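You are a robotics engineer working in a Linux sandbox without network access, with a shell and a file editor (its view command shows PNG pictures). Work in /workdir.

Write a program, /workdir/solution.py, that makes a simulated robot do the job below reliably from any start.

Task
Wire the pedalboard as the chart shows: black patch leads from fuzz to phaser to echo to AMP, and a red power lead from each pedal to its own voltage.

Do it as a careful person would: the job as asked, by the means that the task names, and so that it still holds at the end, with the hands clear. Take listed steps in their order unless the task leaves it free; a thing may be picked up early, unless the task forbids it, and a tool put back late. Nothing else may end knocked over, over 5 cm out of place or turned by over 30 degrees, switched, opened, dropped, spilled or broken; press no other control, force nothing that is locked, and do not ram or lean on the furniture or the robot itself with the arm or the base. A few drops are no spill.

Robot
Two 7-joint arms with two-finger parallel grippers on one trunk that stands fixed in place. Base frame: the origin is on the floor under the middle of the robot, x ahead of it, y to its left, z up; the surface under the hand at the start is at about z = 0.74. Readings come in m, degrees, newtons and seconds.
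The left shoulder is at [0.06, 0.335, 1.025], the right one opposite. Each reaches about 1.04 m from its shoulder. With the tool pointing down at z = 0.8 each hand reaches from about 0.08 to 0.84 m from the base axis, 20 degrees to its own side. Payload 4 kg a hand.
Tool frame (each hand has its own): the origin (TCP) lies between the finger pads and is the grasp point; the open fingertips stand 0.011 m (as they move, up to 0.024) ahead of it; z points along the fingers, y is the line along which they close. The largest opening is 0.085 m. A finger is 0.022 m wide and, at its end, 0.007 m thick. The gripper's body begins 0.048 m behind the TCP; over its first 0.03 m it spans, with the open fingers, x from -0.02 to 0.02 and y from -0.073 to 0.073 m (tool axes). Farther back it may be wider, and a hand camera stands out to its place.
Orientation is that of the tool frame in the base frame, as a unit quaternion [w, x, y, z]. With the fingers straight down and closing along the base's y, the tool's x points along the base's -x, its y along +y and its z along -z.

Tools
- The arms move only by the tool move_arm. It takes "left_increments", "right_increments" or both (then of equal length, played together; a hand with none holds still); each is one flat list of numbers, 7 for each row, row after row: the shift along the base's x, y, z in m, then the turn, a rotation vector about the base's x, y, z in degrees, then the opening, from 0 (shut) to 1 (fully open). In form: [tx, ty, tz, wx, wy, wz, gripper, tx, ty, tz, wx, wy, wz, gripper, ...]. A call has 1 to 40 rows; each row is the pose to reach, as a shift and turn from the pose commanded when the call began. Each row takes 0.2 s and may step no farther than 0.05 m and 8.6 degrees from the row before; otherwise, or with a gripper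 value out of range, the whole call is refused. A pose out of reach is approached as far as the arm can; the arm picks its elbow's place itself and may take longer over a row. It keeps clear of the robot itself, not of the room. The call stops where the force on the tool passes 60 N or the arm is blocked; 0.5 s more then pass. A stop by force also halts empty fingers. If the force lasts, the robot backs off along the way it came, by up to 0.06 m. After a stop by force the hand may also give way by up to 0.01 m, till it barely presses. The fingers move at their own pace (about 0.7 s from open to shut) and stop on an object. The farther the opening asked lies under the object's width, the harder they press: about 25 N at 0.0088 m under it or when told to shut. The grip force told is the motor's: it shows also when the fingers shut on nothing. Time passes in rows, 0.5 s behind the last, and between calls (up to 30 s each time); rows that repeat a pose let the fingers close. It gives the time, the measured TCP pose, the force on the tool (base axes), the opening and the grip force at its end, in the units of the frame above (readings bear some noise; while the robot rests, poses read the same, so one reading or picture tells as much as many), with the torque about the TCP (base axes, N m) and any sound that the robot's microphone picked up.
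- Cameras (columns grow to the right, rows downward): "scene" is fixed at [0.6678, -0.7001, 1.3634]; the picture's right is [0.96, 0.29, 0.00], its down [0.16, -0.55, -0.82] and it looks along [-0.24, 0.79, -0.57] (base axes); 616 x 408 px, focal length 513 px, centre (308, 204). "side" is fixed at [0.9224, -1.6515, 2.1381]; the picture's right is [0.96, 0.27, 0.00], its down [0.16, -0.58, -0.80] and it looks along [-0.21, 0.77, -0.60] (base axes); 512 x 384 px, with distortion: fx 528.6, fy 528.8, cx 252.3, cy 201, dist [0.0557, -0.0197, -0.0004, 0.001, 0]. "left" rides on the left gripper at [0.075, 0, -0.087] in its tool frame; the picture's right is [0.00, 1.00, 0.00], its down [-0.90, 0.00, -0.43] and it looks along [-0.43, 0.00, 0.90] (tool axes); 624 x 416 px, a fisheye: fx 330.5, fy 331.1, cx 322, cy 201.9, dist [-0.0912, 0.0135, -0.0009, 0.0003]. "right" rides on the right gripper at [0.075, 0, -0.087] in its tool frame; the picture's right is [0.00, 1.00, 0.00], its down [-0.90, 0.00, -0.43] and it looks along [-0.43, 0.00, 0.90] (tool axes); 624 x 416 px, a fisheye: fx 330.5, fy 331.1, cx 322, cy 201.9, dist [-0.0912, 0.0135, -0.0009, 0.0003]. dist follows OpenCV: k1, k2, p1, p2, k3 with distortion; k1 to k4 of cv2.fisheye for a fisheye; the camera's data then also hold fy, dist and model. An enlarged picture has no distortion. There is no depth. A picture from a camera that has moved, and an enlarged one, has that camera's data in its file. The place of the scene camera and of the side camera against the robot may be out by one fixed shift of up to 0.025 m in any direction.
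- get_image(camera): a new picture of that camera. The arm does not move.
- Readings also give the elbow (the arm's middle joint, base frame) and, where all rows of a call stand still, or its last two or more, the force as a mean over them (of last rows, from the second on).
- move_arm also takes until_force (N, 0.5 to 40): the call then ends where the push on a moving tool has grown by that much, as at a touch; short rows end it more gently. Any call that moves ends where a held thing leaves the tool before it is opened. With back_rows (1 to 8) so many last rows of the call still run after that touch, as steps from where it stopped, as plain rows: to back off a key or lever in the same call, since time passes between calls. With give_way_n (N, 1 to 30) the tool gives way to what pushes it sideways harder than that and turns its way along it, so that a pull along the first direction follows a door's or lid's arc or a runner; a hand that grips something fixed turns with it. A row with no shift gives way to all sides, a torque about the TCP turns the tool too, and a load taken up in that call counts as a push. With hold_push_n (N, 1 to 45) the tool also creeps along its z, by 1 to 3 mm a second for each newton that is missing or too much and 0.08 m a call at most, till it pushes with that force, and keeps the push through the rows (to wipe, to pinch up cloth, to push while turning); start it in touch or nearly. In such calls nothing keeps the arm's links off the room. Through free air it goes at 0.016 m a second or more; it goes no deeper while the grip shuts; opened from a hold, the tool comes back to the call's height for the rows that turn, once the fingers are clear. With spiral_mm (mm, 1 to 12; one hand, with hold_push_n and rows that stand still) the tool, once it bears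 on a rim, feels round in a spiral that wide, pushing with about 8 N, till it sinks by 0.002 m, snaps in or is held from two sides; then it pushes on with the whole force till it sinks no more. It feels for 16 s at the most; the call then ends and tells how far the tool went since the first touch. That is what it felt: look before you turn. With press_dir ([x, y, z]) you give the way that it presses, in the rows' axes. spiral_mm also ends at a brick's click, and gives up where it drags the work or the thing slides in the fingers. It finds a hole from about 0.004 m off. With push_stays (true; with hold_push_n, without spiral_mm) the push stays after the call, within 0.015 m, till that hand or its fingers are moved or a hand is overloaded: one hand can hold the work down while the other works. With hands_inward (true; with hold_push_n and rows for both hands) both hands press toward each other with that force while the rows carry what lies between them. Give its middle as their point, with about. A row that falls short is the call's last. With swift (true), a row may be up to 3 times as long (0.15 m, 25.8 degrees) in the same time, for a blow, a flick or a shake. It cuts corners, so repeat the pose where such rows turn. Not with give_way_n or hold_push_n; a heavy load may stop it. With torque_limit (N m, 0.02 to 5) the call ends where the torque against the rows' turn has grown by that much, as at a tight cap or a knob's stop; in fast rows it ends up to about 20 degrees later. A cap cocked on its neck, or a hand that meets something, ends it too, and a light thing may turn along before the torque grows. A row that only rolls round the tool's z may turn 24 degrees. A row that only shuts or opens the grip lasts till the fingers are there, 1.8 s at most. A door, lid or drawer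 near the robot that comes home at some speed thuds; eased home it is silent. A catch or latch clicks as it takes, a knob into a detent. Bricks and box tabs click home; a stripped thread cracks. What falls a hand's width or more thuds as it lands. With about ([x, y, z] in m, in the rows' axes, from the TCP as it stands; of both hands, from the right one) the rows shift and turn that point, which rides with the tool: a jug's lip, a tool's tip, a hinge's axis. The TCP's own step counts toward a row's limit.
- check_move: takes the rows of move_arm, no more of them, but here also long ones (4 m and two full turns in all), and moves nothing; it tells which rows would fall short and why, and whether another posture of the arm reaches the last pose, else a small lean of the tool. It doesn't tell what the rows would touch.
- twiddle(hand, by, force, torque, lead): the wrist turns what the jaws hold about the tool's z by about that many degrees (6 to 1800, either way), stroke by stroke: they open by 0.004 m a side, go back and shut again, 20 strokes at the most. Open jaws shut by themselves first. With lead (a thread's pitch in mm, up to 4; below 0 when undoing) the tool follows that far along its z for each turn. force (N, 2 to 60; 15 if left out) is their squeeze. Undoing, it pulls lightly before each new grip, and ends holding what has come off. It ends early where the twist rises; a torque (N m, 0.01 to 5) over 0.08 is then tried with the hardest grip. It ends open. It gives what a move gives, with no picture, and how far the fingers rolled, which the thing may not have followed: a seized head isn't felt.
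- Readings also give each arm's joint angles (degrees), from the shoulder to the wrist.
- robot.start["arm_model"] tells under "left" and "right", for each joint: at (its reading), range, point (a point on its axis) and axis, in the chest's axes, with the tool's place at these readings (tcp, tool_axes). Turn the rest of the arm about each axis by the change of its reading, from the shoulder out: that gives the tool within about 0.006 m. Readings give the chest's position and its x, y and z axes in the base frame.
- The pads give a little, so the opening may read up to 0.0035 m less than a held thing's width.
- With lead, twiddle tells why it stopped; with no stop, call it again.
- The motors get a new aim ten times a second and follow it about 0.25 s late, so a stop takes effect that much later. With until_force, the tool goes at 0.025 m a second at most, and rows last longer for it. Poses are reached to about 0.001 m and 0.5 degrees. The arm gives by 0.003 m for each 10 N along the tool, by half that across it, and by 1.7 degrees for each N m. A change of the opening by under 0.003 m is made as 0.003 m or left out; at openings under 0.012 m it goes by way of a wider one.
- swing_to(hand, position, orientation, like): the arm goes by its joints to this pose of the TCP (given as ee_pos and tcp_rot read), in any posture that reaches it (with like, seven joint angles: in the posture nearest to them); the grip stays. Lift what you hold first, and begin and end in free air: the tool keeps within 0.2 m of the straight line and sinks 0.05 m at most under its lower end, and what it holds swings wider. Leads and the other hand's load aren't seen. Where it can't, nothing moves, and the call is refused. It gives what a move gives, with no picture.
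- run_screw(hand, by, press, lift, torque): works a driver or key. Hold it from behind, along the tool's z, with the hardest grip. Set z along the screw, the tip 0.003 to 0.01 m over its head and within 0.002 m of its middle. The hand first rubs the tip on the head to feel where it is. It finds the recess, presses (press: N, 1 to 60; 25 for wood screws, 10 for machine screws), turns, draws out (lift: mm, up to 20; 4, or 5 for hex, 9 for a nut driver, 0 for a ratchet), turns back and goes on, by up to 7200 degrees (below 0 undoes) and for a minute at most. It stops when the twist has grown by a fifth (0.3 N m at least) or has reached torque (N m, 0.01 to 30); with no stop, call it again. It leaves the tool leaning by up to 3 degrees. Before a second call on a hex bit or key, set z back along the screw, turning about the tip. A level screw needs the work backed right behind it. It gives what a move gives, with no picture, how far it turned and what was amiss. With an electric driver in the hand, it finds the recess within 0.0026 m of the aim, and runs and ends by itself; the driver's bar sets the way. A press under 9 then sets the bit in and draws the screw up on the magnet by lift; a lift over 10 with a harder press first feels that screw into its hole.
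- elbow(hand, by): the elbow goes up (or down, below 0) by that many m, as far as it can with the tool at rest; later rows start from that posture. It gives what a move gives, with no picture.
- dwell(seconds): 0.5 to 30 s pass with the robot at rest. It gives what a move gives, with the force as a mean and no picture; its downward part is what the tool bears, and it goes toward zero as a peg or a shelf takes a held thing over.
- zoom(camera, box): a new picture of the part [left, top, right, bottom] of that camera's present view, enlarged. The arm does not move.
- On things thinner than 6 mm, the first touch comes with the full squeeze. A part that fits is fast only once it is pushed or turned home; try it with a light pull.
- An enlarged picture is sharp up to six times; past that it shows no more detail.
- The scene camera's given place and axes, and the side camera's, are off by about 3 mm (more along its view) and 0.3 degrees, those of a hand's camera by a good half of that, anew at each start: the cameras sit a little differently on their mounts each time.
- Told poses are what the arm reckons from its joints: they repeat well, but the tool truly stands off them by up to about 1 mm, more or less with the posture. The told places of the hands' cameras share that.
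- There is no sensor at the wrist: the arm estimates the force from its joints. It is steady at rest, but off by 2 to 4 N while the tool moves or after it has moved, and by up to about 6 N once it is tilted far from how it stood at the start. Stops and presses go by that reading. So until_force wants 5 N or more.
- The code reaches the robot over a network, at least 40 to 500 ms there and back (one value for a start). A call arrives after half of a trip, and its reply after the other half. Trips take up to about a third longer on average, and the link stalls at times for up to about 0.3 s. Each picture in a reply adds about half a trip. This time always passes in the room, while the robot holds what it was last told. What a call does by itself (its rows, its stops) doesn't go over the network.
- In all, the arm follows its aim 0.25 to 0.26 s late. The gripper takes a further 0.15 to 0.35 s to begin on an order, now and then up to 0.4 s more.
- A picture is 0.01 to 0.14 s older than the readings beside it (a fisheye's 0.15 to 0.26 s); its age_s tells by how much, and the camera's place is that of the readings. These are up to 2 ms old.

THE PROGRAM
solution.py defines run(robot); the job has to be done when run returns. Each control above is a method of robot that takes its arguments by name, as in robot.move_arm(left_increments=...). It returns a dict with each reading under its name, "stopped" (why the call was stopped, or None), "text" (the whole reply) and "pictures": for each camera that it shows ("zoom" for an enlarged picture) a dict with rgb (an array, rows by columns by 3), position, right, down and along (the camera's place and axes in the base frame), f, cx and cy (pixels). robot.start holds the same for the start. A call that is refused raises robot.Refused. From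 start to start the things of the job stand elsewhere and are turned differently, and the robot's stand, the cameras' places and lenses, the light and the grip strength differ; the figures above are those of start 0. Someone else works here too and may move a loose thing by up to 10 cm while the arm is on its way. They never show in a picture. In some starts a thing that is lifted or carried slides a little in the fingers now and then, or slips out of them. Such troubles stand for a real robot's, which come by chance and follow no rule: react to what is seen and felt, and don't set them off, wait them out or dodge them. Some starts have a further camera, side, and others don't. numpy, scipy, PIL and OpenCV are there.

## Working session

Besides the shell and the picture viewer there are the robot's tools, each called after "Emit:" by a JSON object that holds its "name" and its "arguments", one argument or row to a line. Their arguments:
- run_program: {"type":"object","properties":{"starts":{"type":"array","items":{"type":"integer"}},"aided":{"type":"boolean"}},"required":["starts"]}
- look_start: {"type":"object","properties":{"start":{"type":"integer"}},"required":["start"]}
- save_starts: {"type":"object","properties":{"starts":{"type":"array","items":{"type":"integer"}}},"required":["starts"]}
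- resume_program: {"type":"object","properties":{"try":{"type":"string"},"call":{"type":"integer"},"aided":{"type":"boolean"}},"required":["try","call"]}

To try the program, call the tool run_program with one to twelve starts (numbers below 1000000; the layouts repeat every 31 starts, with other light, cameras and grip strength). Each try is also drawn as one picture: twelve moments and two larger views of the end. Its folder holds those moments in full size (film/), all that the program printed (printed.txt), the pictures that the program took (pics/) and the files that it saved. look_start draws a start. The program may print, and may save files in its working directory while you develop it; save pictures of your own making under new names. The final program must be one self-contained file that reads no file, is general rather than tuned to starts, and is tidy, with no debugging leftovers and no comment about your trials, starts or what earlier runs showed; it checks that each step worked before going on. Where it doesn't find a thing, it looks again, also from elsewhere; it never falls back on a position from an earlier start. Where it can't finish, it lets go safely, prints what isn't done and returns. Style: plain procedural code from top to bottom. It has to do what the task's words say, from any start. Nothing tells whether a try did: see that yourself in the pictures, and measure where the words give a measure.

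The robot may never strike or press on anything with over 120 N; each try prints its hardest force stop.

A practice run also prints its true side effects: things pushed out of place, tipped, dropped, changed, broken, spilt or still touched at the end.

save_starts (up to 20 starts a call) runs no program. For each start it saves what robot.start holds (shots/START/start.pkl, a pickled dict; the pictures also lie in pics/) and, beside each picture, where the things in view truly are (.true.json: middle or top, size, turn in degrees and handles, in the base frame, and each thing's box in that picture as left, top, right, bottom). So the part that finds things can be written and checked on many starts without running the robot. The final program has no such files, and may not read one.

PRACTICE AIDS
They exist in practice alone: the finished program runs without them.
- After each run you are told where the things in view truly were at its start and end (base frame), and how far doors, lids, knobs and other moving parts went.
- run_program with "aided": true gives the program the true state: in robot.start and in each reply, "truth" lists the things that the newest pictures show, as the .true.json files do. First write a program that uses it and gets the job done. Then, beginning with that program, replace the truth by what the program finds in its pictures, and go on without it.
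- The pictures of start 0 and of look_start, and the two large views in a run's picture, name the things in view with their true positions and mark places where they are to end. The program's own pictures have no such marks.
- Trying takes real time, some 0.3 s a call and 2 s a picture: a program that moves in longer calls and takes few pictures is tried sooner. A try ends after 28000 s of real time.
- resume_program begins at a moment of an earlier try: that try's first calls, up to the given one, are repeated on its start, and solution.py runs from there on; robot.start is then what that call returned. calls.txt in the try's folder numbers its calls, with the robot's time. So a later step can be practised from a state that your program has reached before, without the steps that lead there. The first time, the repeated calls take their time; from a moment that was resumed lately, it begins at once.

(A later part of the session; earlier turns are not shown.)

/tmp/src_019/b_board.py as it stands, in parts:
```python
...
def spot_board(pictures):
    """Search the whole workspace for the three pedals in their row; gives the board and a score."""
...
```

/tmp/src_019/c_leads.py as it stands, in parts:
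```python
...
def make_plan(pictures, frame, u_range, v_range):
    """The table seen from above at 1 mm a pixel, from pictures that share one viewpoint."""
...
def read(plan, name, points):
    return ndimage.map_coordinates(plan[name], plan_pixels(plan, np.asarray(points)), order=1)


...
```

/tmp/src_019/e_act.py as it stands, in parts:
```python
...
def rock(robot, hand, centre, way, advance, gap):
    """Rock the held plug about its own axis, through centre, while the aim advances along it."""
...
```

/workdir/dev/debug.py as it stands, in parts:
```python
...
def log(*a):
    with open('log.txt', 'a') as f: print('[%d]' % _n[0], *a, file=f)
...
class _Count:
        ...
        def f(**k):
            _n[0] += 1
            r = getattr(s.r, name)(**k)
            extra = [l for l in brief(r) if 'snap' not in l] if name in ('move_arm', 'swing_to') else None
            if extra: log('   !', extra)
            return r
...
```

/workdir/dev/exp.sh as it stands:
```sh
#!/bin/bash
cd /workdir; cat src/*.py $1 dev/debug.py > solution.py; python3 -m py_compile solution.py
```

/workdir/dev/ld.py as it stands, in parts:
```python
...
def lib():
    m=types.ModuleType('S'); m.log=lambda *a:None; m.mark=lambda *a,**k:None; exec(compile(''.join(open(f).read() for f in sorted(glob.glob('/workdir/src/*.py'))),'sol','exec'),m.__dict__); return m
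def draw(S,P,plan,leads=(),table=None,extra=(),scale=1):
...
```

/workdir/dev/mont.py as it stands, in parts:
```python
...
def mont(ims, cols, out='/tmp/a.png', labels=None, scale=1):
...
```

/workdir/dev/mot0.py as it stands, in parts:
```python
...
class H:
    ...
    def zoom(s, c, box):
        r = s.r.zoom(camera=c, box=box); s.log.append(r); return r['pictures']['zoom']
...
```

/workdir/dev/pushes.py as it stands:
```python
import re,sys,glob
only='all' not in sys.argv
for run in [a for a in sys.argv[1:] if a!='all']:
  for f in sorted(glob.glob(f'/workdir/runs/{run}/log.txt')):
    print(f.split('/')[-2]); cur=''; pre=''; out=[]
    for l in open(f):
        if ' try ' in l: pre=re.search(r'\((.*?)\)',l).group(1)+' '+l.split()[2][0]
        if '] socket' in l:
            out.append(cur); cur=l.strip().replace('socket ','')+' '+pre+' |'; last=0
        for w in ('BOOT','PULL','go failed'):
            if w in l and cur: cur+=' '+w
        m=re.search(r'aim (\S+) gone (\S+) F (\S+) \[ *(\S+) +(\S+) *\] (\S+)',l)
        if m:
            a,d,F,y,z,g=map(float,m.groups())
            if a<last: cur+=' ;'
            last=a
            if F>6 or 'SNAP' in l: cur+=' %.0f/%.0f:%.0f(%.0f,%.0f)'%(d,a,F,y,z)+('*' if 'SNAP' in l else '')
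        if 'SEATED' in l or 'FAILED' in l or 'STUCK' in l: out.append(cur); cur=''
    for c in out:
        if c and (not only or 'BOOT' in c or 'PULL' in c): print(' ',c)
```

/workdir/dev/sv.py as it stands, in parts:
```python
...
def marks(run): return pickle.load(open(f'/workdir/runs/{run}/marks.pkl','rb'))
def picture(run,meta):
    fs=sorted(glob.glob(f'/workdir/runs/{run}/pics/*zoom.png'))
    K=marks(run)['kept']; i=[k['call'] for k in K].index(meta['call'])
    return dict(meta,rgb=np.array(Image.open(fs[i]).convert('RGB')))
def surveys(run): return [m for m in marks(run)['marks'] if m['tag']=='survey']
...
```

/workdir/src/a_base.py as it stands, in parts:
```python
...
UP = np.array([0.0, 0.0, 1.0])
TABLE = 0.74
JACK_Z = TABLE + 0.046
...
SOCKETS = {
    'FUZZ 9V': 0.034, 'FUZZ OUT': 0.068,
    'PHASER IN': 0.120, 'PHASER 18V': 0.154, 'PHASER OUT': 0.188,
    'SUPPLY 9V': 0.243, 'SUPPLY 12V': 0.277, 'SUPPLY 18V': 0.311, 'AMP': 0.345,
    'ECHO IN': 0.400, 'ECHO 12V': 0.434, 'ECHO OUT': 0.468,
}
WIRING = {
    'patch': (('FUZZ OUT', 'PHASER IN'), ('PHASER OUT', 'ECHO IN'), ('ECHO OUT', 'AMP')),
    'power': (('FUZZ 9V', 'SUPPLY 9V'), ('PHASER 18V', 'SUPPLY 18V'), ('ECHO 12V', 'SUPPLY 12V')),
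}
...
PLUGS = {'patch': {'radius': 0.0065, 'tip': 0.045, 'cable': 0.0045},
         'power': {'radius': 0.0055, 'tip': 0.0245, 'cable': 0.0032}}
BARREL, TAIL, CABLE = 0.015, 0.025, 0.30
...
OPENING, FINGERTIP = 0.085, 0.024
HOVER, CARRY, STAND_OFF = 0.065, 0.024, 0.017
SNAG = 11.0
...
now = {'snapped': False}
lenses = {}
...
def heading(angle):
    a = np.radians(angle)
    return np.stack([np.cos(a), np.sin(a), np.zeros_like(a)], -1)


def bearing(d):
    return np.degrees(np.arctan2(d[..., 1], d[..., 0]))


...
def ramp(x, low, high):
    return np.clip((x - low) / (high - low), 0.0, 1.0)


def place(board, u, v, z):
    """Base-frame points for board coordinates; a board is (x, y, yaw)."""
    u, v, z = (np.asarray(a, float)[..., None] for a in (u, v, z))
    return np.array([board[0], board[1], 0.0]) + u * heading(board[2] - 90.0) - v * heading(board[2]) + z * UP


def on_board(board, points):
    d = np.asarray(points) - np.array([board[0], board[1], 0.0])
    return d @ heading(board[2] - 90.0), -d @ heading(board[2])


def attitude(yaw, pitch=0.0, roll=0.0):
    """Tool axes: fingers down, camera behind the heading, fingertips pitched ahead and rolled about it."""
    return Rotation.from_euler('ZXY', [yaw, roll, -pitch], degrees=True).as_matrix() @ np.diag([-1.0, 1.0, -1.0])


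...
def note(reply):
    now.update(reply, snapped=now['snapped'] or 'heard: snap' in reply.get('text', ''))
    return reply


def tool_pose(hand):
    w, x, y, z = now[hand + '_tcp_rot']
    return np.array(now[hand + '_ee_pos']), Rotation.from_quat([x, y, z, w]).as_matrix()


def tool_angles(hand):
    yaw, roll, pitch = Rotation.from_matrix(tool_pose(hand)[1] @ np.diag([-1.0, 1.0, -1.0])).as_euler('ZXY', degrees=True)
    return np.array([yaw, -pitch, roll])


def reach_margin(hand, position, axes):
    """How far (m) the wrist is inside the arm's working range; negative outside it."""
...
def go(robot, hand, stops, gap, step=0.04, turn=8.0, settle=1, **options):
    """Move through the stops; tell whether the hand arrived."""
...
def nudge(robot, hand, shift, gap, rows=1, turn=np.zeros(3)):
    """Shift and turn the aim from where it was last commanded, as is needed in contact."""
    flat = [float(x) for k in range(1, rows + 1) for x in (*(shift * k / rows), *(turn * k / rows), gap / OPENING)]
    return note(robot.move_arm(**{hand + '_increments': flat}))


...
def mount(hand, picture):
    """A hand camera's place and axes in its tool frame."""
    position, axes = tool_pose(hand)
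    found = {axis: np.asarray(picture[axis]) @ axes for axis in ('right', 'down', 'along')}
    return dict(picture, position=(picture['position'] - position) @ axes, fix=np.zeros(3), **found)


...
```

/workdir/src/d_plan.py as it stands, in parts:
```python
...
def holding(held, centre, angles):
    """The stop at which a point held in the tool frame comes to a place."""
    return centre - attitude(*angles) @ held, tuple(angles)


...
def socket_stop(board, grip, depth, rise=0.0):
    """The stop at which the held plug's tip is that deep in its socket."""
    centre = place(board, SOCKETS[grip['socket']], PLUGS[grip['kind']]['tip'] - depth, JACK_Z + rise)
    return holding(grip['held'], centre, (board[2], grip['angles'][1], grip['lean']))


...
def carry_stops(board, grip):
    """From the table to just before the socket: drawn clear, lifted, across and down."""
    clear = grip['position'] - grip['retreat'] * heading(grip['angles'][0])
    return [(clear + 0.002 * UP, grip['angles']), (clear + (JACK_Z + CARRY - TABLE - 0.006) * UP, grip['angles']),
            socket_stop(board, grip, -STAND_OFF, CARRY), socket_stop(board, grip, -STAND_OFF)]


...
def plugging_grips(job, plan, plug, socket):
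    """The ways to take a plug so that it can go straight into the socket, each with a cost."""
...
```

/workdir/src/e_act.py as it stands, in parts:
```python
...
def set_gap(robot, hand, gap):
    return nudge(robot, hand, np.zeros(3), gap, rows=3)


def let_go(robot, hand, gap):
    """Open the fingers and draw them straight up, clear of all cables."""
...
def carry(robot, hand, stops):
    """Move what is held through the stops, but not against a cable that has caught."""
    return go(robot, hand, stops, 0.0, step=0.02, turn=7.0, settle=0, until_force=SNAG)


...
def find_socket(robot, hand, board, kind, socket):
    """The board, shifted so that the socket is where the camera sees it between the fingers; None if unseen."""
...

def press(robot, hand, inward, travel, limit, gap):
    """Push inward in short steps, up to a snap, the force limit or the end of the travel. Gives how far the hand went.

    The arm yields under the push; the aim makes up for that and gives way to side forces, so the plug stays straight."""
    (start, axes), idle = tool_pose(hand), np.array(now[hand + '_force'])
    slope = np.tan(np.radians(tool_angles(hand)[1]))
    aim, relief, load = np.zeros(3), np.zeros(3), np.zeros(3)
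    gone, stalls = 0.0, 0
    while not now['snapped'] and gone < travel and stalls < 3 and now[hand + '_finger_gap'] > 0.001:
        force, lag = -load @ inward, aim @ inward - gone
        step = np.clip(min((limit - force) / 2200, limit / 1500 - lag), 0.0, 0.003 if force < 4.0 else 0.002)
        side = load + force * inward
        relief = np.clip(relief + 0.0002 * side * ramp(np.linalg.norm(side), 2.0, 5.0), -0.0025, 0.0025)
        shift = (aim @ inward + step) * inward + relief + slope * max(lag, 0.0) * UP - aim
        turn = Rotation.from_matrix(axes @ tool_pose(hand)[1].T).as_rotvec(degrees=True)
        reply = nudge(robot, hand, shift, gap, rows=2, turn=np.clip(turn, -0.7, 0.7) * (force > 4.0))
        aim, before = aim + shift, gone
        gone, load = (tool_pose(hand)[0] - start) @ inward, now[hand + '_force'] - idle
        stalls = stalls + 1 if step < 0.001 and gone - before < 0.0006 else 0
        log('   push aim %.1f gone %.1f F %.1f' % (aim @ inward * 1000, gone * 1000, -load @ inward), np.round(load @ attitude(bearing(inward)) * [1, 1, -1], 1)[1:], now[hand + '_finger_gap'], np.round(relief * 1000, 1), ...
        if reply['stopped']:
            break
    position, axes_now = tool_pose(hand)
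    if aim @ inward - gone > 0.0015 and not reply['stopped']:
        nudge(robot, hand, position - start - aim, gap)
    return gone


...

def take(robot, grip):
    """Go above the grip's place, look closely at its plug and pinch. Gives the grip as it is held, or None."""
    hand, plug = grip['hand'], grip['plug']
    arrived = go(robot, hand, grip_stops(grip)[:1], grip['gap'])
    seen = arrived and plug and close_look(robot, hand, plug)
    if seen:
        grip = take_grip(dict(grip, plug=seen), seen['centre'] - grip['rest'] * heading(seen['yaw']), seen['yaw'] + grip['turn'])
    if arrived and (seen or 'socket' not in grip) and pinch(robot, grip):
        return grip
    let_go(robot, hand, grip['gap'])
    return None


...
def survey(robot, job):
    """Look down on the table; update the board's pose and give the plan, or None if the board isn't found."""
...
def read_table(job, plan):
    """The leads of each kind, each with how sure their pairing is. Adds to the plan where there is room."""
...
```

View /tmp/b.png

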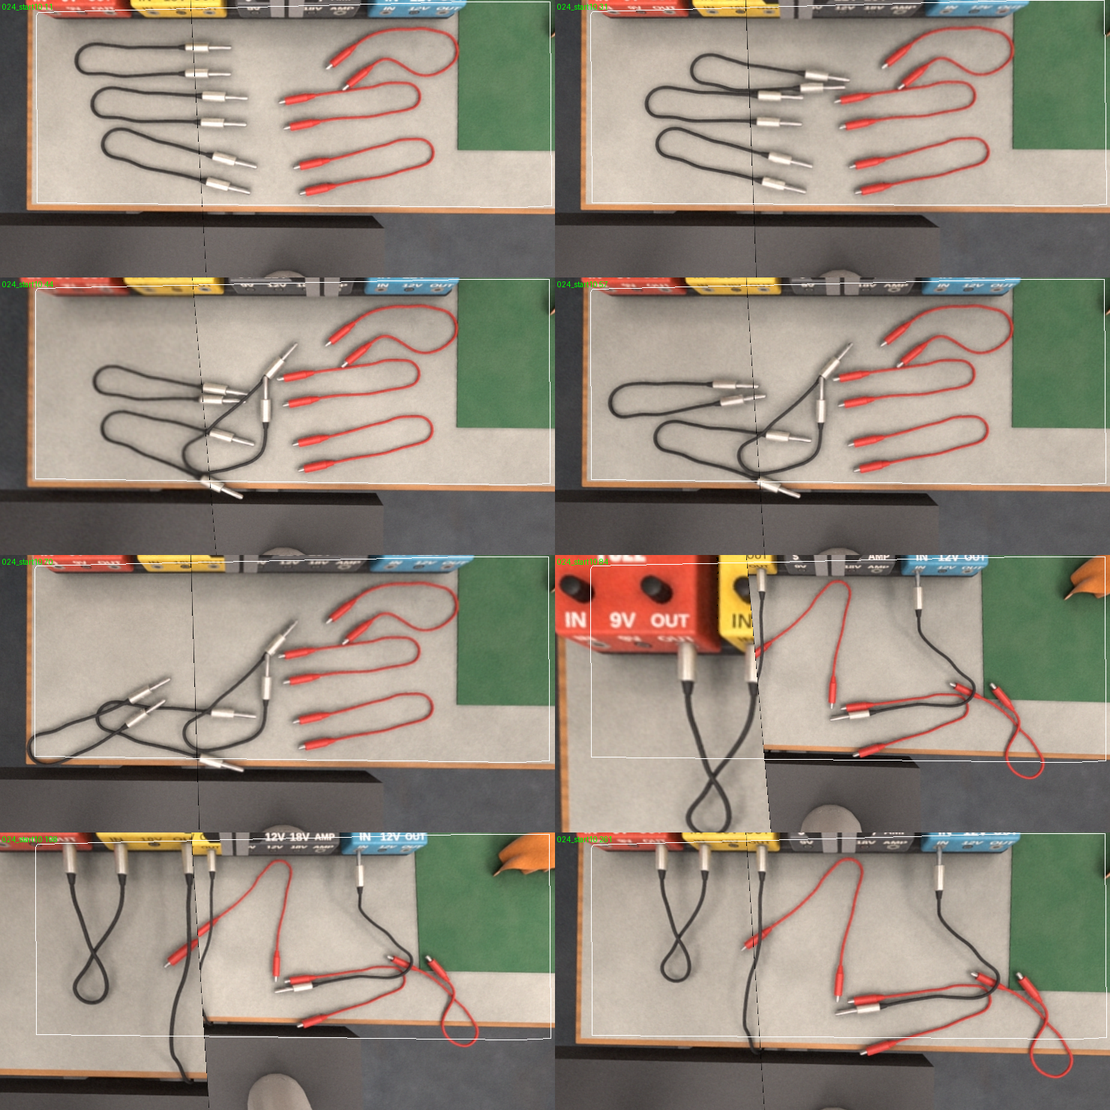

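View /tmp/a.png

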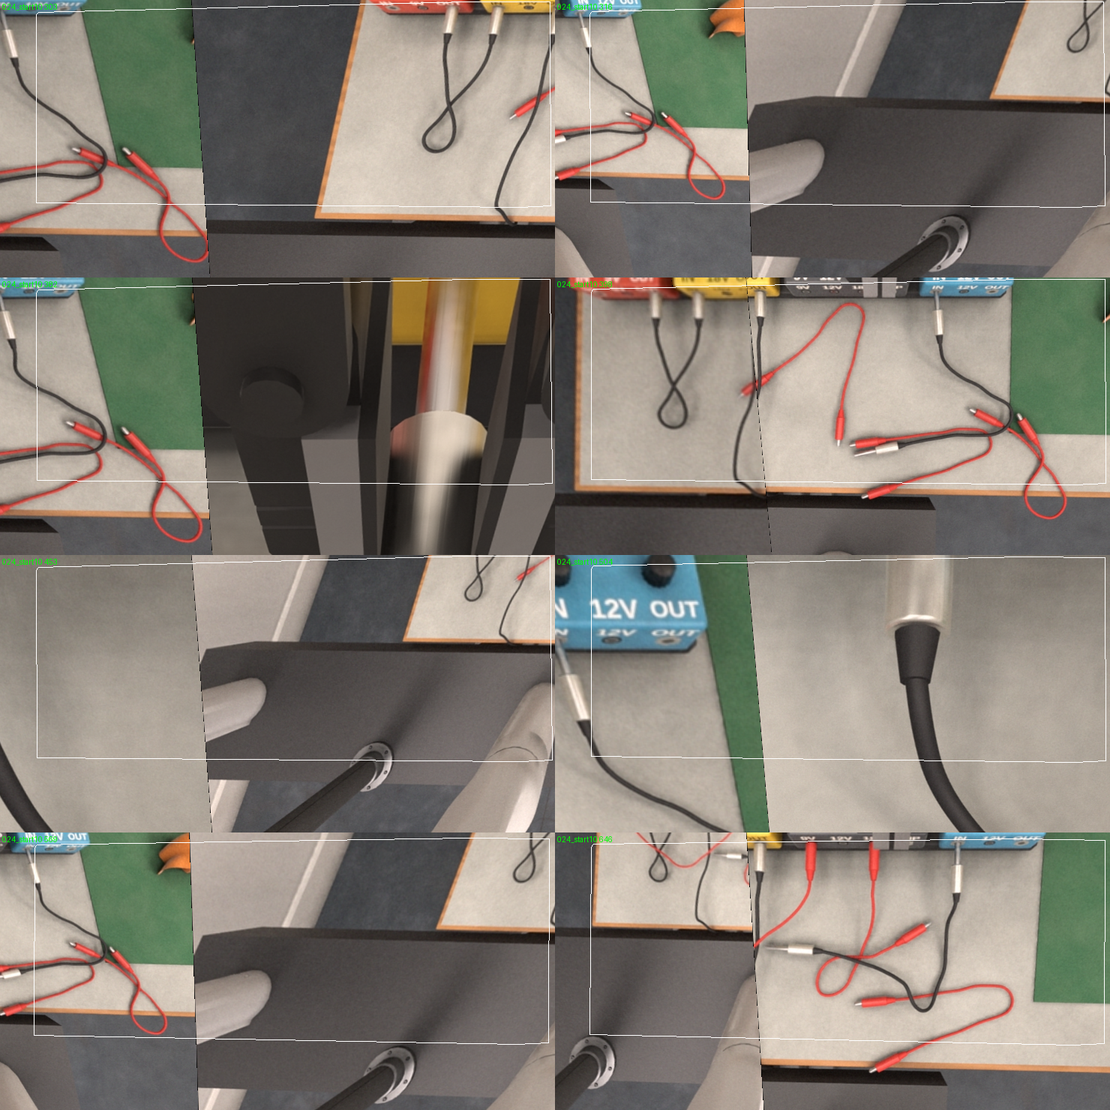

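```bash
cd /workdir/dev; sed -i "s|fs=sorted(glob.glob(f'/workdir/runs/{run}/pics/\*zoom.png'))|fs=sorted(glob.glob(f'/workdir/runs/{run}/pics/*zoom.png'),key=lambda f:int(f.split('/')[-1].split('_')[0]))|" sv.py; cat ds.py | head -20; cat mates.py; python3 mates.py '019*' '024*' '011*' | cut -c1-150
```

```text
"""dataset of surveys: plan + true loose patch plug centres"""
from sv import *
def each(runs,step=1):
    for run in runs:
        try: ms=surveys(run)
        except Exception: continue
        for m in ms[::step]:
            yield run,m,[picture(run,p) for p in m['pics']]
def true_plugs(m,kind):
    T=[t for p in m['pics'] for t in (p['truth'] or []) if t['name']==kind+' plug']; out=[]
    for t in T:
        c=np.array(t['centre'])
        if not any(np.linalg.norm(c-o)<.003 for o in out): out.append(c)
    return out
"""how the mate moves when the first plug of a lead is seated"""
import re,sys,glob,numpy as np
rows=[]
for run in sys.argv[1:]:
  for f in sorted(glob.glob(f'/workdir/runs/{run}/log.txt')):
    L=None; pend=None
    for l in open(f):
        m=re.match(r'\[(\d+)\] leads (\[.*\]) \S+$',l)
        if m:
            L=eval(m.group(2))
            if pend and pend.get('ok'):
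                for c,e in L:
                    if e[0]==pend['s']: rows.append((pend['s'],f.split('/')[-2][9:],pend['n'],pend['a'],pend['b'],e[1]))
            pend=None
        m=re.match(r'\[(\d+)\] try \w+ (.*?) \[ *(\S+) +(\S+) *\]',l)
        if m and L:
            p=(int(m.group(3)),int(m.group(4)))
            for c,e in L:
                for i in (0,1):
                    if isinstance(e[i],tuple) and e[i][:2]==p and not isinstance(e[1-i],str): pend=dict(s=m.group(2),n=m.group(1),a=e[i],b=e[1-i])
        if 'SEATED' in l and pend: pend['ok']=1
for r in sorted(rows,key=lambda r:r[0]):
    t=lambda e:'%4d %4d %4d'%e[:3] if e else '     none     '
    print('%-11s %2s %3s | held %s | mate %s -> %s'%(r[0],r[1],r[2],t(r[3]),t(r[4]),t(r[5])))
AMP          0 186 | held  174  168  -85 | mate  158  231 -104 ->      none     
AMP          1 229 | held  175   74  -90 | mate  176   40  -92 ->  228   45   32
AMP         14 198 | held  172  217  -96 | mate  168  252  -96 ->      none     
AMP         21 127 | held  217  238  -89 | mate  218  273  -89 ->  287  302  175
AMP          4 175 | held  188  103  -89 | mate  197   33  -77 ->  207   43   29
AMP          5 222 | held  160  138  -88 | mate  149   45  -63 ->  198   65   44
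AMP          7 277 | held  216   82  -68 | mate  228  165 -113 ->  347  202 -164
AMP          1 434 | held  111  195 -107 | mate  103  231 -106 ->      none     
AMP         21 259 | held  217  238  -89 | mate  219  273  -89 ->  289  300 -176
AMP          5 373 | held   61  117 -152 | mate   34  147 -149 ->  114  222  113
AMP         21 234 | held  194  130  -93 | mate  188   29  -64 ->  217   46   38
AMP          3 120 | held  181  240  -94 | mate  177  274  -95 ->  266  313  172
ECHO 12V     0 380 | held  361  161   78 | mate  361   80   63 ->  363   78   78
ECHO 12V     4 361 | held  315  198  123 | mate  293  132  102 ->      none     
ECHO 12V     5 477 | held  388  190   82 | mate      none      ->  280   29   71
ECHO 12V     0 379 | held  315  134   69 | mate  311  195   73 ->  305  194   89
ECHO 12V     3 331 | held  336  250   89 | mate  334  283   86 ->  325  282  131
ECHO 12V     7 558 | held  309  179  101 | mate  336   20   43 ->  356   37   52
ECHO OUT    10 160 | held  161   67  -89 | mate  161   33  -91 ->  254   90   61
ECHO OUT     0 163 | held  238  196  -64 | mate      none      ->  275  146   71
FUZZ OUT     0  11 | held  214  166 -111 | mate  200  199 -114 ->  190  192  -98
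FUZZ OUT     1  11 | held  155  108  -94 | mate  154  143  -94 ->  147  148  -81
FUZZ OUT    10  11 | held  184   98  -94 | mate  182  133  -94 ->  171  138  -69
FUZZ OUT    14  11 | held  157  144  -86 | mate  158  178  -84 ->  160  179  -90
FUZZ OUT     4  11 | held  175  148  -86 | mate  179  182  -86 ->  173  181  -90
FUZZ OUT     5  11 | held  214  148  -91 | mate  216  183  -91 ->  188  167  -86
FUZZ OUT     7  11 | held   89  132  -95 | mate   85  166  -97 ->  141  170  -97
FUZZ OUT     1  83 | held   74   49    4 | mate  214  100  -52 ->  216  101  -55
FUZZ OUT     0  11 | held  213  167 -112 | mate  198  199 -113 ->  166  168  -89
FUZZ OUT    21  11 | held  210  158  -91 | mate  209  193  -91 ->  207  192  -98
FUZZ OUT     3  11 | held  196  159  -89 | mate  197  194  -89 ->  189  194  -95
FUZZ OUT     7  11 | held  129  215  -97 | mate  122  248  -97 ->  130  248 -124
PHASER 18V   1 350 | held  219  195  116 | mate      none      ->      none     
PHASER 18V  21 519 | held  257  154  115 | mate  237  126  125 ->      none     
PHASER 18V  21 381 | held  362  157  109 | mate      none      ->      none     
PHASER 18V   7 489 | held  105  164   76 | mate  155   79   37 ->  156   76   41
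PHASER IN   21  11 | held  208   60  -95 | mate  204   95  -95 ->  204   99  -54
PHASER IN   10 140 | held  212  109  -24 | mate  255  146  -15 ->  246  140  -29
PHASER IN   21  11 | held  207   61  -97 | mate  204   95  -95 ->  204   99  -54
PHASER IN    5 130 | held  300  126  -97 | mate  259  201 -123 ->  259  199 -128
PHASER OUT   0  99 | held  179  133 -117 | mate  183   64  -68 ->  213   38    1
PHASER OUT   1 168 | held  104  222  -90 | mate  109  189  -90 ->  266  112  -87
PHASER OUT  10  74 | held  198  180 -104 | mate  189  213 -103 ->  246  235 -119
PHASER OUT  14 140 | held  184   59  -89 | mate  183   93  -90 ->  268   97  -52
PHASER OUT  21  68 | held  210  159  -81 | mate  213  195  -83 ->  274  193 -101
PHASER OUT   4  71 | held  142  221  -90 | mate  138  254  -87 ->  190  277 -155
PHASER OUT   5  70 | held  110  187 -100 | mate  102  217  -94 ->      none     
PHASER OUT   7  88 | held  129  215  -97 | mate  125  250  -99 ->      none     
PHASER OUT   1 326 | held  154  107  -89 | mate  154  145  -91 ->  273  148  -80
PHASER OUT  10 793 | held  157  141  -59 | mate      none      ->      none     
PHASER OUT  21 132 | held  213  160  -84 | mate  215  195  -84 ->  274  193 -101
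PHASER OUT   5 230 | held  147  159 -122 | mate  162  128 -100 ->  263   57  -33
PHASER OUT   0 109 | held  178  134 -112 | mate  177   70  -68 ->  228   39    1
PHASER OUT  21 155 | held  174  187  -96 | mate  170  222  -96 ->  182   44 -106
PHASER OUT   3  64 | held  216   49  -98 | mate  213   83  -95 ->  265   66  -39
SUPPLY 12V  14 387 | held  351  169   86 | mate  343   79   66 ->  338   53  -20
SUPPLY 12V  21 348 | held  435   59   18 | mate  330  175   99 ->  434   12  -43
SUPPLY 12V   7 479 | held  354  150   19 | mate  378   82   27 ->  405   77    4
SUPPLY 12V   1 650 | held  286  248  121 | mate  224  134   76 ->  219  132   88
SUPPLY 12V  21 586 | held  327  233   86 | mate  325  268   87 ->  305  275  155
SUPPLY 12V   5 873 | held  152  204   90 | mate  219  185  115 ->  219  186  114
SUPPLY 12V  21 450 | held  280  176   90 | mate  382   38   26 ->  377   43  -26
SUPPLY 18V   0 320 | held  347  198   92 | mate  348  233   91 ->  329  245  140
SUPPLY 18V  10 287 | held  311  187  101 | mate  318  222  103 ->  309  230  128
SUPPLY 18V  14 320 | held  385  222  105 | mate  394  256  105 ->  360  266 -173
SUPPLY 18V  21 263 | held  329   80   76 | mate  338   46   75 ->  281    5   65
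SUPPLY 18V   4 308 | held  331   97   84 | mate  332   62   85 ->  287   34   69
SUPPLY 18V   5 414 | held  302  170   97 | mate  286   31   81 ->  280   29   70
SUPPLY 18V   7 409 | held  329  149   90 | mate  329  179   88 ->  257  184  101
SUPPLY 18V   1 601 | held  245  180   77 | mate  237  215   76 ->  235  217   83
SUPPLY 18V  10 1299 | held  474  155   63 | mate  531  171   31 ->  506  150  -68
SUPPLY 18V   5 746 | held  320  191   87 | mate  322  225   92 ->  287  240  128
SUPPLY 18V   0 310 | held  332   95   83 | mate  338   60   83 ->  331   33   16
SUPPLY 18V   3 286 | held  304   48  110 | mate  317   80  111 ->  284  106   97
SUPPLY 9V    0 275 | held  314  168   87 | mate  316  133   89 ->  281   37   -3
SUPPLY 9V    1 290 | held  246  177   76 | mate  238  211   77 ->  215  223   89
SUPPLY 9V   10 233 | held  300   99  100 | mate  302  135  101 ->  238  177  119
SUPPLY 9V   14 276 | held  266  149   87 | mate  265  184   89 ->  228  205  120
SUPPLY 9V   21 202 | held  321  239   87 | mate  319  274   87 ->  293  284  164
SUPPLY 9V    4 260 | held  416  211   72 | mate  405  245   73 ->  342  278 -179
SUPPLY 9V    5 320 | held  324  179   87 | mate  323  221   90 ->  291  247  154
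SUPPLY 9V    7 362 | held  223  144   65 | mate  208  175   67 ->  177  172  100
SUPPLY 9V    1 553 | held  310   61  100 | mate  314   95  102 ->  202  125   75
SUPPLY 9V   10 1242 | held  340   91  100 | mate  320  150  104 ->  242  188  122
SUPPLY 9V   21 411 | held  466  207  129 | mate  391   78   84 ->  384   78   85
SUPPLY 9V    5 520 | held  270  190  105 | mate  270  149  111 ->  223  167  136
SUPPLY 9V    0 244 | held  347  235   92 | mate  360  162   81 ->  351  166  -76
SUPPLY 9V   21 326 | held  273  214   78 | mate  268  242   78 ->  242  252  138
SUPPLY 9V    3 226 | held  347  174  102 | mate  355  208  103 ->  322  235  136
```

```bash
cd /workdir/dev; python3 - <<'E'
from sv import *
S=lib(); ims=[];lab=[]
for run,c in (('019_start0',275),('019_start1',290),('019_start10',233),('019_start14',276),('019_start21',202),('019_start4',260),('019_start5',320),('019_start7',362),('011_start3',226)):
    m=min(surveys(run),key=lambda m:abs(m['call']-c)); P=[picture(run,p) for p in m['pics']]; b=m['board']
    plan=S.make_plan(P,b,(-0.1,0.64),(-0.03,0.34)); im=draw(S,P,plan); ims.append(im[:330,220:700]); lab.append(run)
mont(ims,3,labels=lab)
E
```

```text
(no output)
```

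View /tmp/a.png

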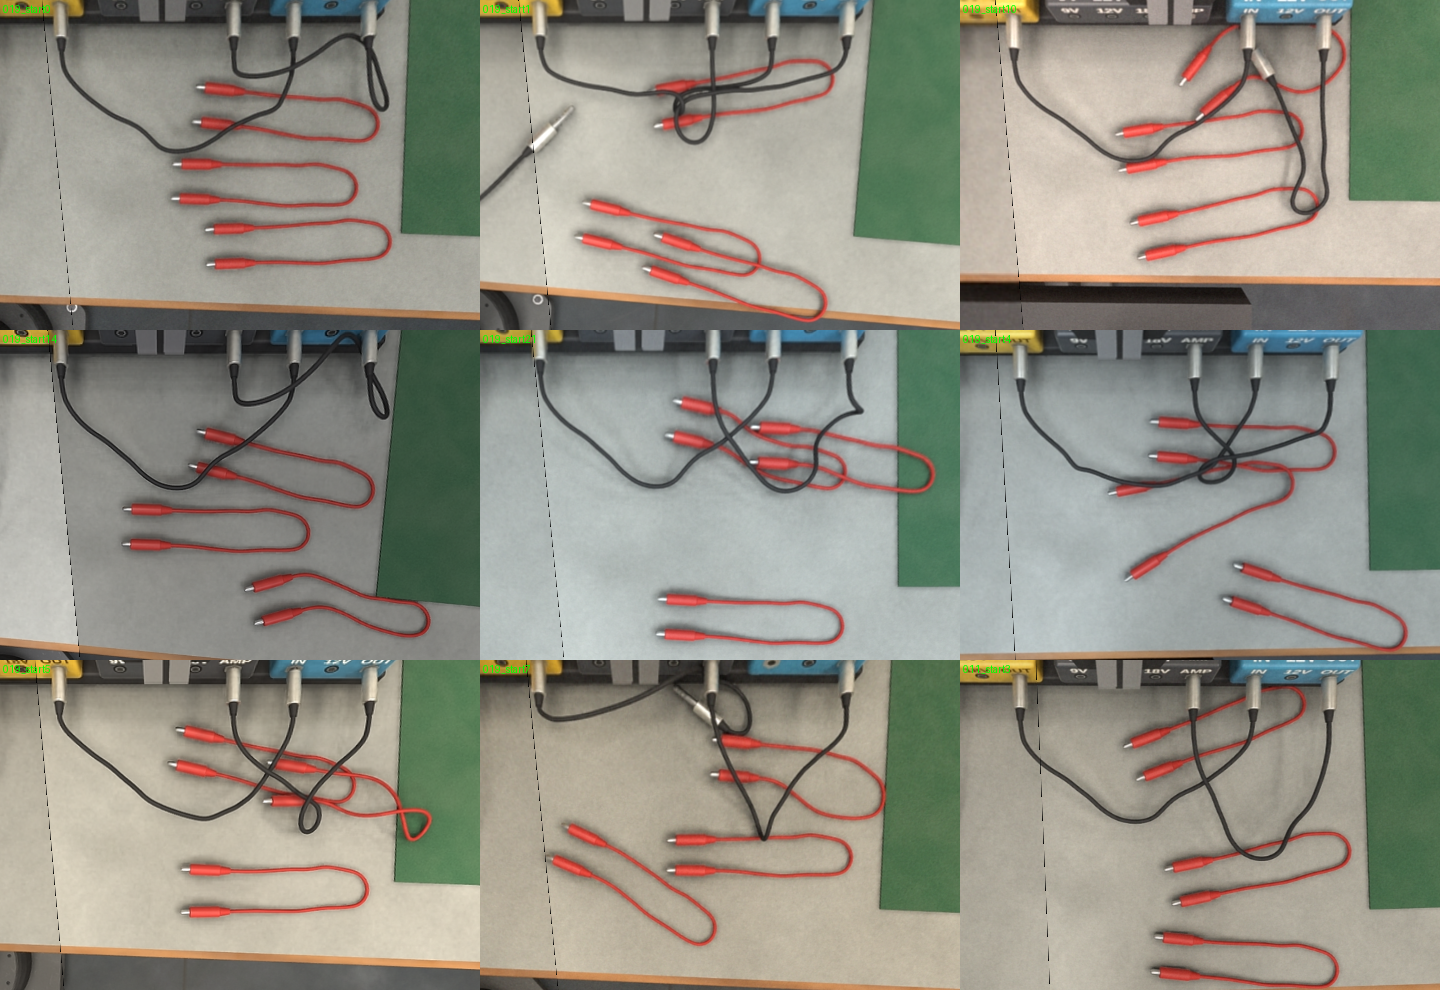

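```bash
cd /workdir
cat > dev/e5.py <<'E'

def run(robot):
    note(robot.start); hand='right'
    pic=note(robot.get_image(camera='right'))['pictures']['right']; lenses[hand]=mount(hand,pic)
    board, score = spot_board([pic])
    job = {'board': board, 'table': None, 'working': 'right', 'view': 0, 'failed': [], 'stuck': set(),
           'seated': {kind: [[], [], []] for kind in WIRING}, 'earlier': {kind: [] for kind in WIRING}}
    def shot():
        robot.zoom(camera='scene',box=[110,0,518,408]); _kept.append(dict(call=-1))
    for kind,near,socket,(tu,tv,th) in (('patch',(141,75),'PHASER IN',(0.23,0.085,-90)),('power',(318,81),'SUPPLY 9V',(0.15,0.10,90))):
        plan=survey(robot,job); found=read_table(job,plan); board=job['board']
        plug=min(plan['plugs'],key=lambda p:np.hypot(*(np.array(on_board(board,p['centre']))*1000-near)))
        g=min((g for g in plugging_grips(job,plan,plug,socket) if g['hand']=='right'),key=lambda g:g['cost'])
        g=take(robot,g)
        if not g: print('no grip'); continue
        position, axes = tool_pose(hand)
        g['held'] = (g['plug']['centre'] - position) @ axes * [1, 0, 1]
        way=carry_stops(board,g)
        P=place(board,tu,tv,TABLE); d=heading(board[2]+th)
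        ang=(board[2],g['angles'][1]+20,0)
        over=place(board,0.2,0.16,TABLE)
        ok=carry(robot,hand,way[:2]+[holding(g['held'],(over+plug['centre'])/2+0.2*UP,g['angles'])]); shot()
        ok=carry(robot,hand,[holding(g['held'],over+0.37*UP,ang)]); shot(); print(ok,now['right_finger_gap'],now['right_force'],tool_pose(hand)[0])
        pic=robot.zoom(camera='right',box=[104,0,520,416]); _kept.append(dict(call=-1))
        P2=P+0.05*heading(board[2])
        ok=carry(robot,hand,[holding(g['held'],P2+0.37*UP,ang)])
        ok=carry(robot,hand,[holding(g['held'],P2+0.31*UP,ang)]); shot()
        ok=carry(robot,hand,[holding(g['held'],P2-0.06*d+0.22*UP,ang)]); shot()
        ok=carry(robot,hand,[holding(g['held'],P2-0.10*d+0.15*UP,ang)]); shot()
        ok=carry(robot,hand,way[2:3]); shot()
        go(robot, hand, way[3:], 0.0, step=0.012, until_force=SNAG)
        seen=find_socket(robot, hand, board, kind, socket)
        r=insert(robot,seen,g,0.0); print(r); let_go(robot,hand,0.022)
        if r=='home': job['seated'][kind][0].append(socket)
    survey(robot,job)
E
python3 - <<'E'
s=open('/workdir/src/e_act.py').read()
a=s.index('def press('); b=s.index('def take(')
new='''def rock(robot, hand, centre, inward, shift, turn, gap):
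    """Shift and turn the aim while the held plug, with centre on its axis, is rocked about that axis."""
    position, axes = tool_pose(hand)
    angles = []
    for side in (10.0, -10.0):
        twist = Rotation.from_rotvec(side * inward, degrees=True).as_matrix()
        if reach_margin(hand, centre + twist @ (position - centre), twist @ axes) > 0.002:
            angles += [side / 2, side, side / 2, 0.0]
    angles = angles or [0.0, 0.0]
    shares = np.arange(1, len(angles) + 1) / len(angles)
    rows = [float(x) for t, a in zip(shares, angles) for x in (*(t * shift), *(t * turn + a * inward), gap / OPENING)]
    return note(robot.move_arm(**{hand + '_increments': rows}, about=[float(x) for x in centre - position]))


def press(robot, hand, centre, inward, travel, limit, gap):
    """Push a plug inward in short steps, rocking it where it binds, up to a snap or the end of the travel.

    The arm yields under the push; the aim makes up for that and gives way to side forces, so the plug stays
    straight. Gives how far the hand went."""
    (start, axes), idle, width = tool_pose(hand), np.array(now[hand + '_force']), now[hand + '_finger_gap']
    slope = np.tan(np.radians(tool_angles(hand)[1]))
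    aim, relief, load = np.zeros(3), np.zeros(3), np.zeros(3)
    gone, stalls = 0.0, 0
    while not now['snapped'] and gone < travel and stalls < 4 and (gap or now[hand + '_finger_gap'] > width - 0.0004):
        force, lag = -load @ inward, aim @ inward - gone
        step = np.clip(min((limit - force) / 2200, limit / 1500 - lag), 0.0, 0.003 if force < 4.0 else 0.002)
        side = load + force * inward
        relief = np.clip(relief + 0.0002 * side * ramp(np.linalg.norm(side), 2.0, 5.0), -0.0025, 0.0025)
        shift = (aim @ inward + step) * inward + relief + slope * max(lag, 0.0) * UP - aim
        turn = np.clip(Rotation.from_matrix(axes @ tool_pose(hand)[1].T).as_rotvec(degrees=True), -0.7, 0.7) * (force > 4.0)
        if force > 7.0 or lag > 0.0045:
            reply = rock(robot, hand, centre + gone * inward, inward, shift, turn, gap)
        else:
            reply = nudge(robot, hand, shift, gap, rows=2, turn=turn)
        aim, before = aim + shift, gone
        gone, load = (tool_pose(hand)[0] - start) @ inward, now[hand + '_force'] - idle
        stalls = stalls + 1 if step < 0.001 and gone - before < 0.0006 else 0
        log('   push aim %.1f gone %.1f F %.1f' % (aim @ inward * 1000, gone * 1000, -load @ inward), np.round(load @ attitude(bearing(inward)) * [1, 1, -1], 1)[1:], now[hand + '_finger_gap'], np.round(relief * 1000, 1), 'SNAP' * now['snapped'])  #D
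        if reply['stopped']:
            return gone
    if aim @ inward - gone > 0.0015:
        nudge(robot, hand, tool_pose(hand)[0] - start - aim, gap)
    return gone


def push_home(robot, board, grip, depth):
    """Close the fingers behind the barrel of a plug that stands in its socket, and push it till it snaps."""
    hand, shape, inward = grip['hand'], PLUGS[grip['kind']], heading(board[2])
    full, gap = shape['tip'] - BARREL, shape['cable'] + 0.0015
    for limit in (16.0, 22.0):
        log('BOOT', round(depth, 4))  #D
        position, angles = socket_stop(board, grip, depth - 0.034)
        set_gap(robot, hand, 0.022)
        go(robot, hand, [(position, angles), (position - 0.009 * UP, angles)], 0.022, step=0.006, until_force=SNAG)
        set_gap(robot, hand, gap)
        centre = place(board, SOCKETS[grip['socket']], shape['tip'] - depth + 0.034, JACK_Z)
        press(robot, hand, centre, inward, full - depth + 0.016, limit, gap)
        if now['snapped']:
            return True
        depth -= 0.004
    return False


def insert(robot, board, grip, rise):
    """Work the plug into its socket. Gives 'home', 'out' (it is before the socket again) or 'stuck'."""
    hand, tip, inward = grip['hand'], PLUGS[grip['kind']]['tip'], heading(board[2])
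    full, depth, now['snapped'] = tip - BARREL, -0.005, False
    go(robot, hand, [socket_stop(board, grip, depth, rise)], 0.0, step=0.01, until_force=SNAG)
    centre = place(board, SOCKETS[grip['socket']], tip - depth, JACK_Z + rise)
    depth += press(robot, hand, centre, inward, full + 0.010, 14.0, 0.0)
    if depth < 0.4 * full and not now['snapped']:
        log('PULL', round(depth, 4))  #D
        return 'out' if carry(robot, hand, [socket_stop(board, grip, -STAND_OFF)]) or depth < 0.003 else 'stuck'
    return 'home' if now['snapped'] or push_home(robot, board, grip, min(depth, full - 0.004)) else 'stuck'


'''
open('/workdir/src/e_act.py','w').write(s[:a]+new+s[b:])
E
dev/exp.sh dev/e5.py; sed -n 1,16p runs/024_start5/calls.txt | cut -c1-100
```

```text
1 2.5 s move_arm
2 21.6 s swing_to
3 21.7 s zoom
4 26.4 s move_arm
5 28.0 s move_arm
6 41.3 s swing_to
7 41.4 s zoom
8 43.7 s move_arm
9 44.6 s move_arm
10 44.7 s zoom
11 44.9 s zoom
12 55.9 s check_move
13 58.9 s move_arm
14 59.0 s zoom
15 61.8 s move_arm
16 63.6 s move_arm
```

Emit:
{"name": "resume_program", "arguments": {
  "try": "024_start5",
  "call": 9
}}

```text
start 5: the program ran to its end; ended at 213 s after 84 calls; force stops 0; side effects: none; picture: runs/025_start5/film.png
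truly, at the start (base frame, m): patch lead middle [0.303, 0.006, 0.743]; patch plug middle [0.345, -0.095, 0.746], turned -148.0 degrees; patch plug middle [0.374, -0.076, 0.746], turned 43.0 degrees; patch lead middle [0.391, -0.053, 0.743]; patch plug middle [0.45, -0.146, 0.746], turned -131.0 degrees; patch plug middle [0.473, -0.12, 0.746], turned -132.0 degrees; patch lead middle [0.402, 0.061, 0.743]; patch plug middle [0.473, -0.02, 0.746], turned -129.0 degrees; patch plug middle [0.496, 0.007, 0.746], turned -130.0 degrees; power lead middle [0.582, -0.288, 0.743]; power plug middle [0.496, -0.239, 0.745], turned 50.0 degrees; power plug middle [0.519, -0.213, 0.745], turned 50.0 degrees; power lead middle [0.69, -0.278, 0.754]; power plug middle [0.631, -0.212, 0.745], turned 38.0 degrees; power plug middle [0.657, -0.191, 0.745], turned -142.0 degrees; power lead middle [0.653, -0.197, 0.743]
truly, at the end (base frame, m): patch lead middle [0.303, 0.006, 0.743]; patch plug middle [0.345, -0.095, 0.746], turned -148.0 degrees; patch plug middle [0.374, -0.076, 0.747], turned 32.0 degrees; patch lead middle [0.391, -0.054, 0.743]; patch plug middle [0.45, -0.146, 0.746], turned -132.0 degrees; patch plug middle [0.473, -0.12, 0.747], turned -131.0 degrees; patch lead middle [0.407, -0.002, 0.757]; patch plug middle [0.493, 0.057, 0.786], turned 69.0 degrees; patch plug middle [0.481, -0.073, 0.747], turned -143.0 degrees; power lead middle [0.582, -0.288, 0.743]; power plug middle [0.496, -0.239, 0.746], turned -128.0 degrees; power plug middle [0.519, -0.213, 0.746], turned -130.0 degrees; power lead middle [0.52, -0.227, 0.755]; power plug middle [0.589, -0.166, 0.747], turned -60.0 degrees; power plug middle [0.544, -0.139, 0.746], turned -37.0 degrees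; power lead middle [0.512, -0.115, 0.755]
True 0.0128 [2.3, 1.1, 0.3] [ 0.4405 -0.1202  1.1277]
home
True 0.0109 [1.2, 1.2, -0.7] [ 0.4402 -0.1212  1.1289]
home
{} cpu 21
```

```bash
cd /workdir/dev; cat > sh.py <<'E'
"""sh.py RUN : montage of the experiment's extra zooms (scene etc.)"""
from sv import *
run=sys.argv[1]; fs=sorted(glob.glob(f'/workdir/runs/{run}/pics/*zoom.png'),key=lambda f:int(f.split('/')[-1].split('_')[0]))
K=marks(run)['kept']; ims=[np.array(Image.open(f).convert('RGB').resize((370,370),Image.LANCZOS)) for f,k in zip(fs,K) if k['call']==-1]
mont(ims,4,labels=[str(i) for i in range(len(ims))])
E
python3 sv.py raw 025_start5 1 45 84; cp /tmp/a.png /tmp/b.png; python3 sh.py 025_start5; python3 pushes.py 025_start5 all
```

```text
025_start5
  [25] PHASER IN 0.98 [-1.  -2.6]  | 22/25:8(3,-0) 24/27:7(2,0) 25/29:8(2,-0) 28/31:7(2,1) 30/33:6(2,2) 31/35:7(2,2) 34/37:7(2,-0)*
```

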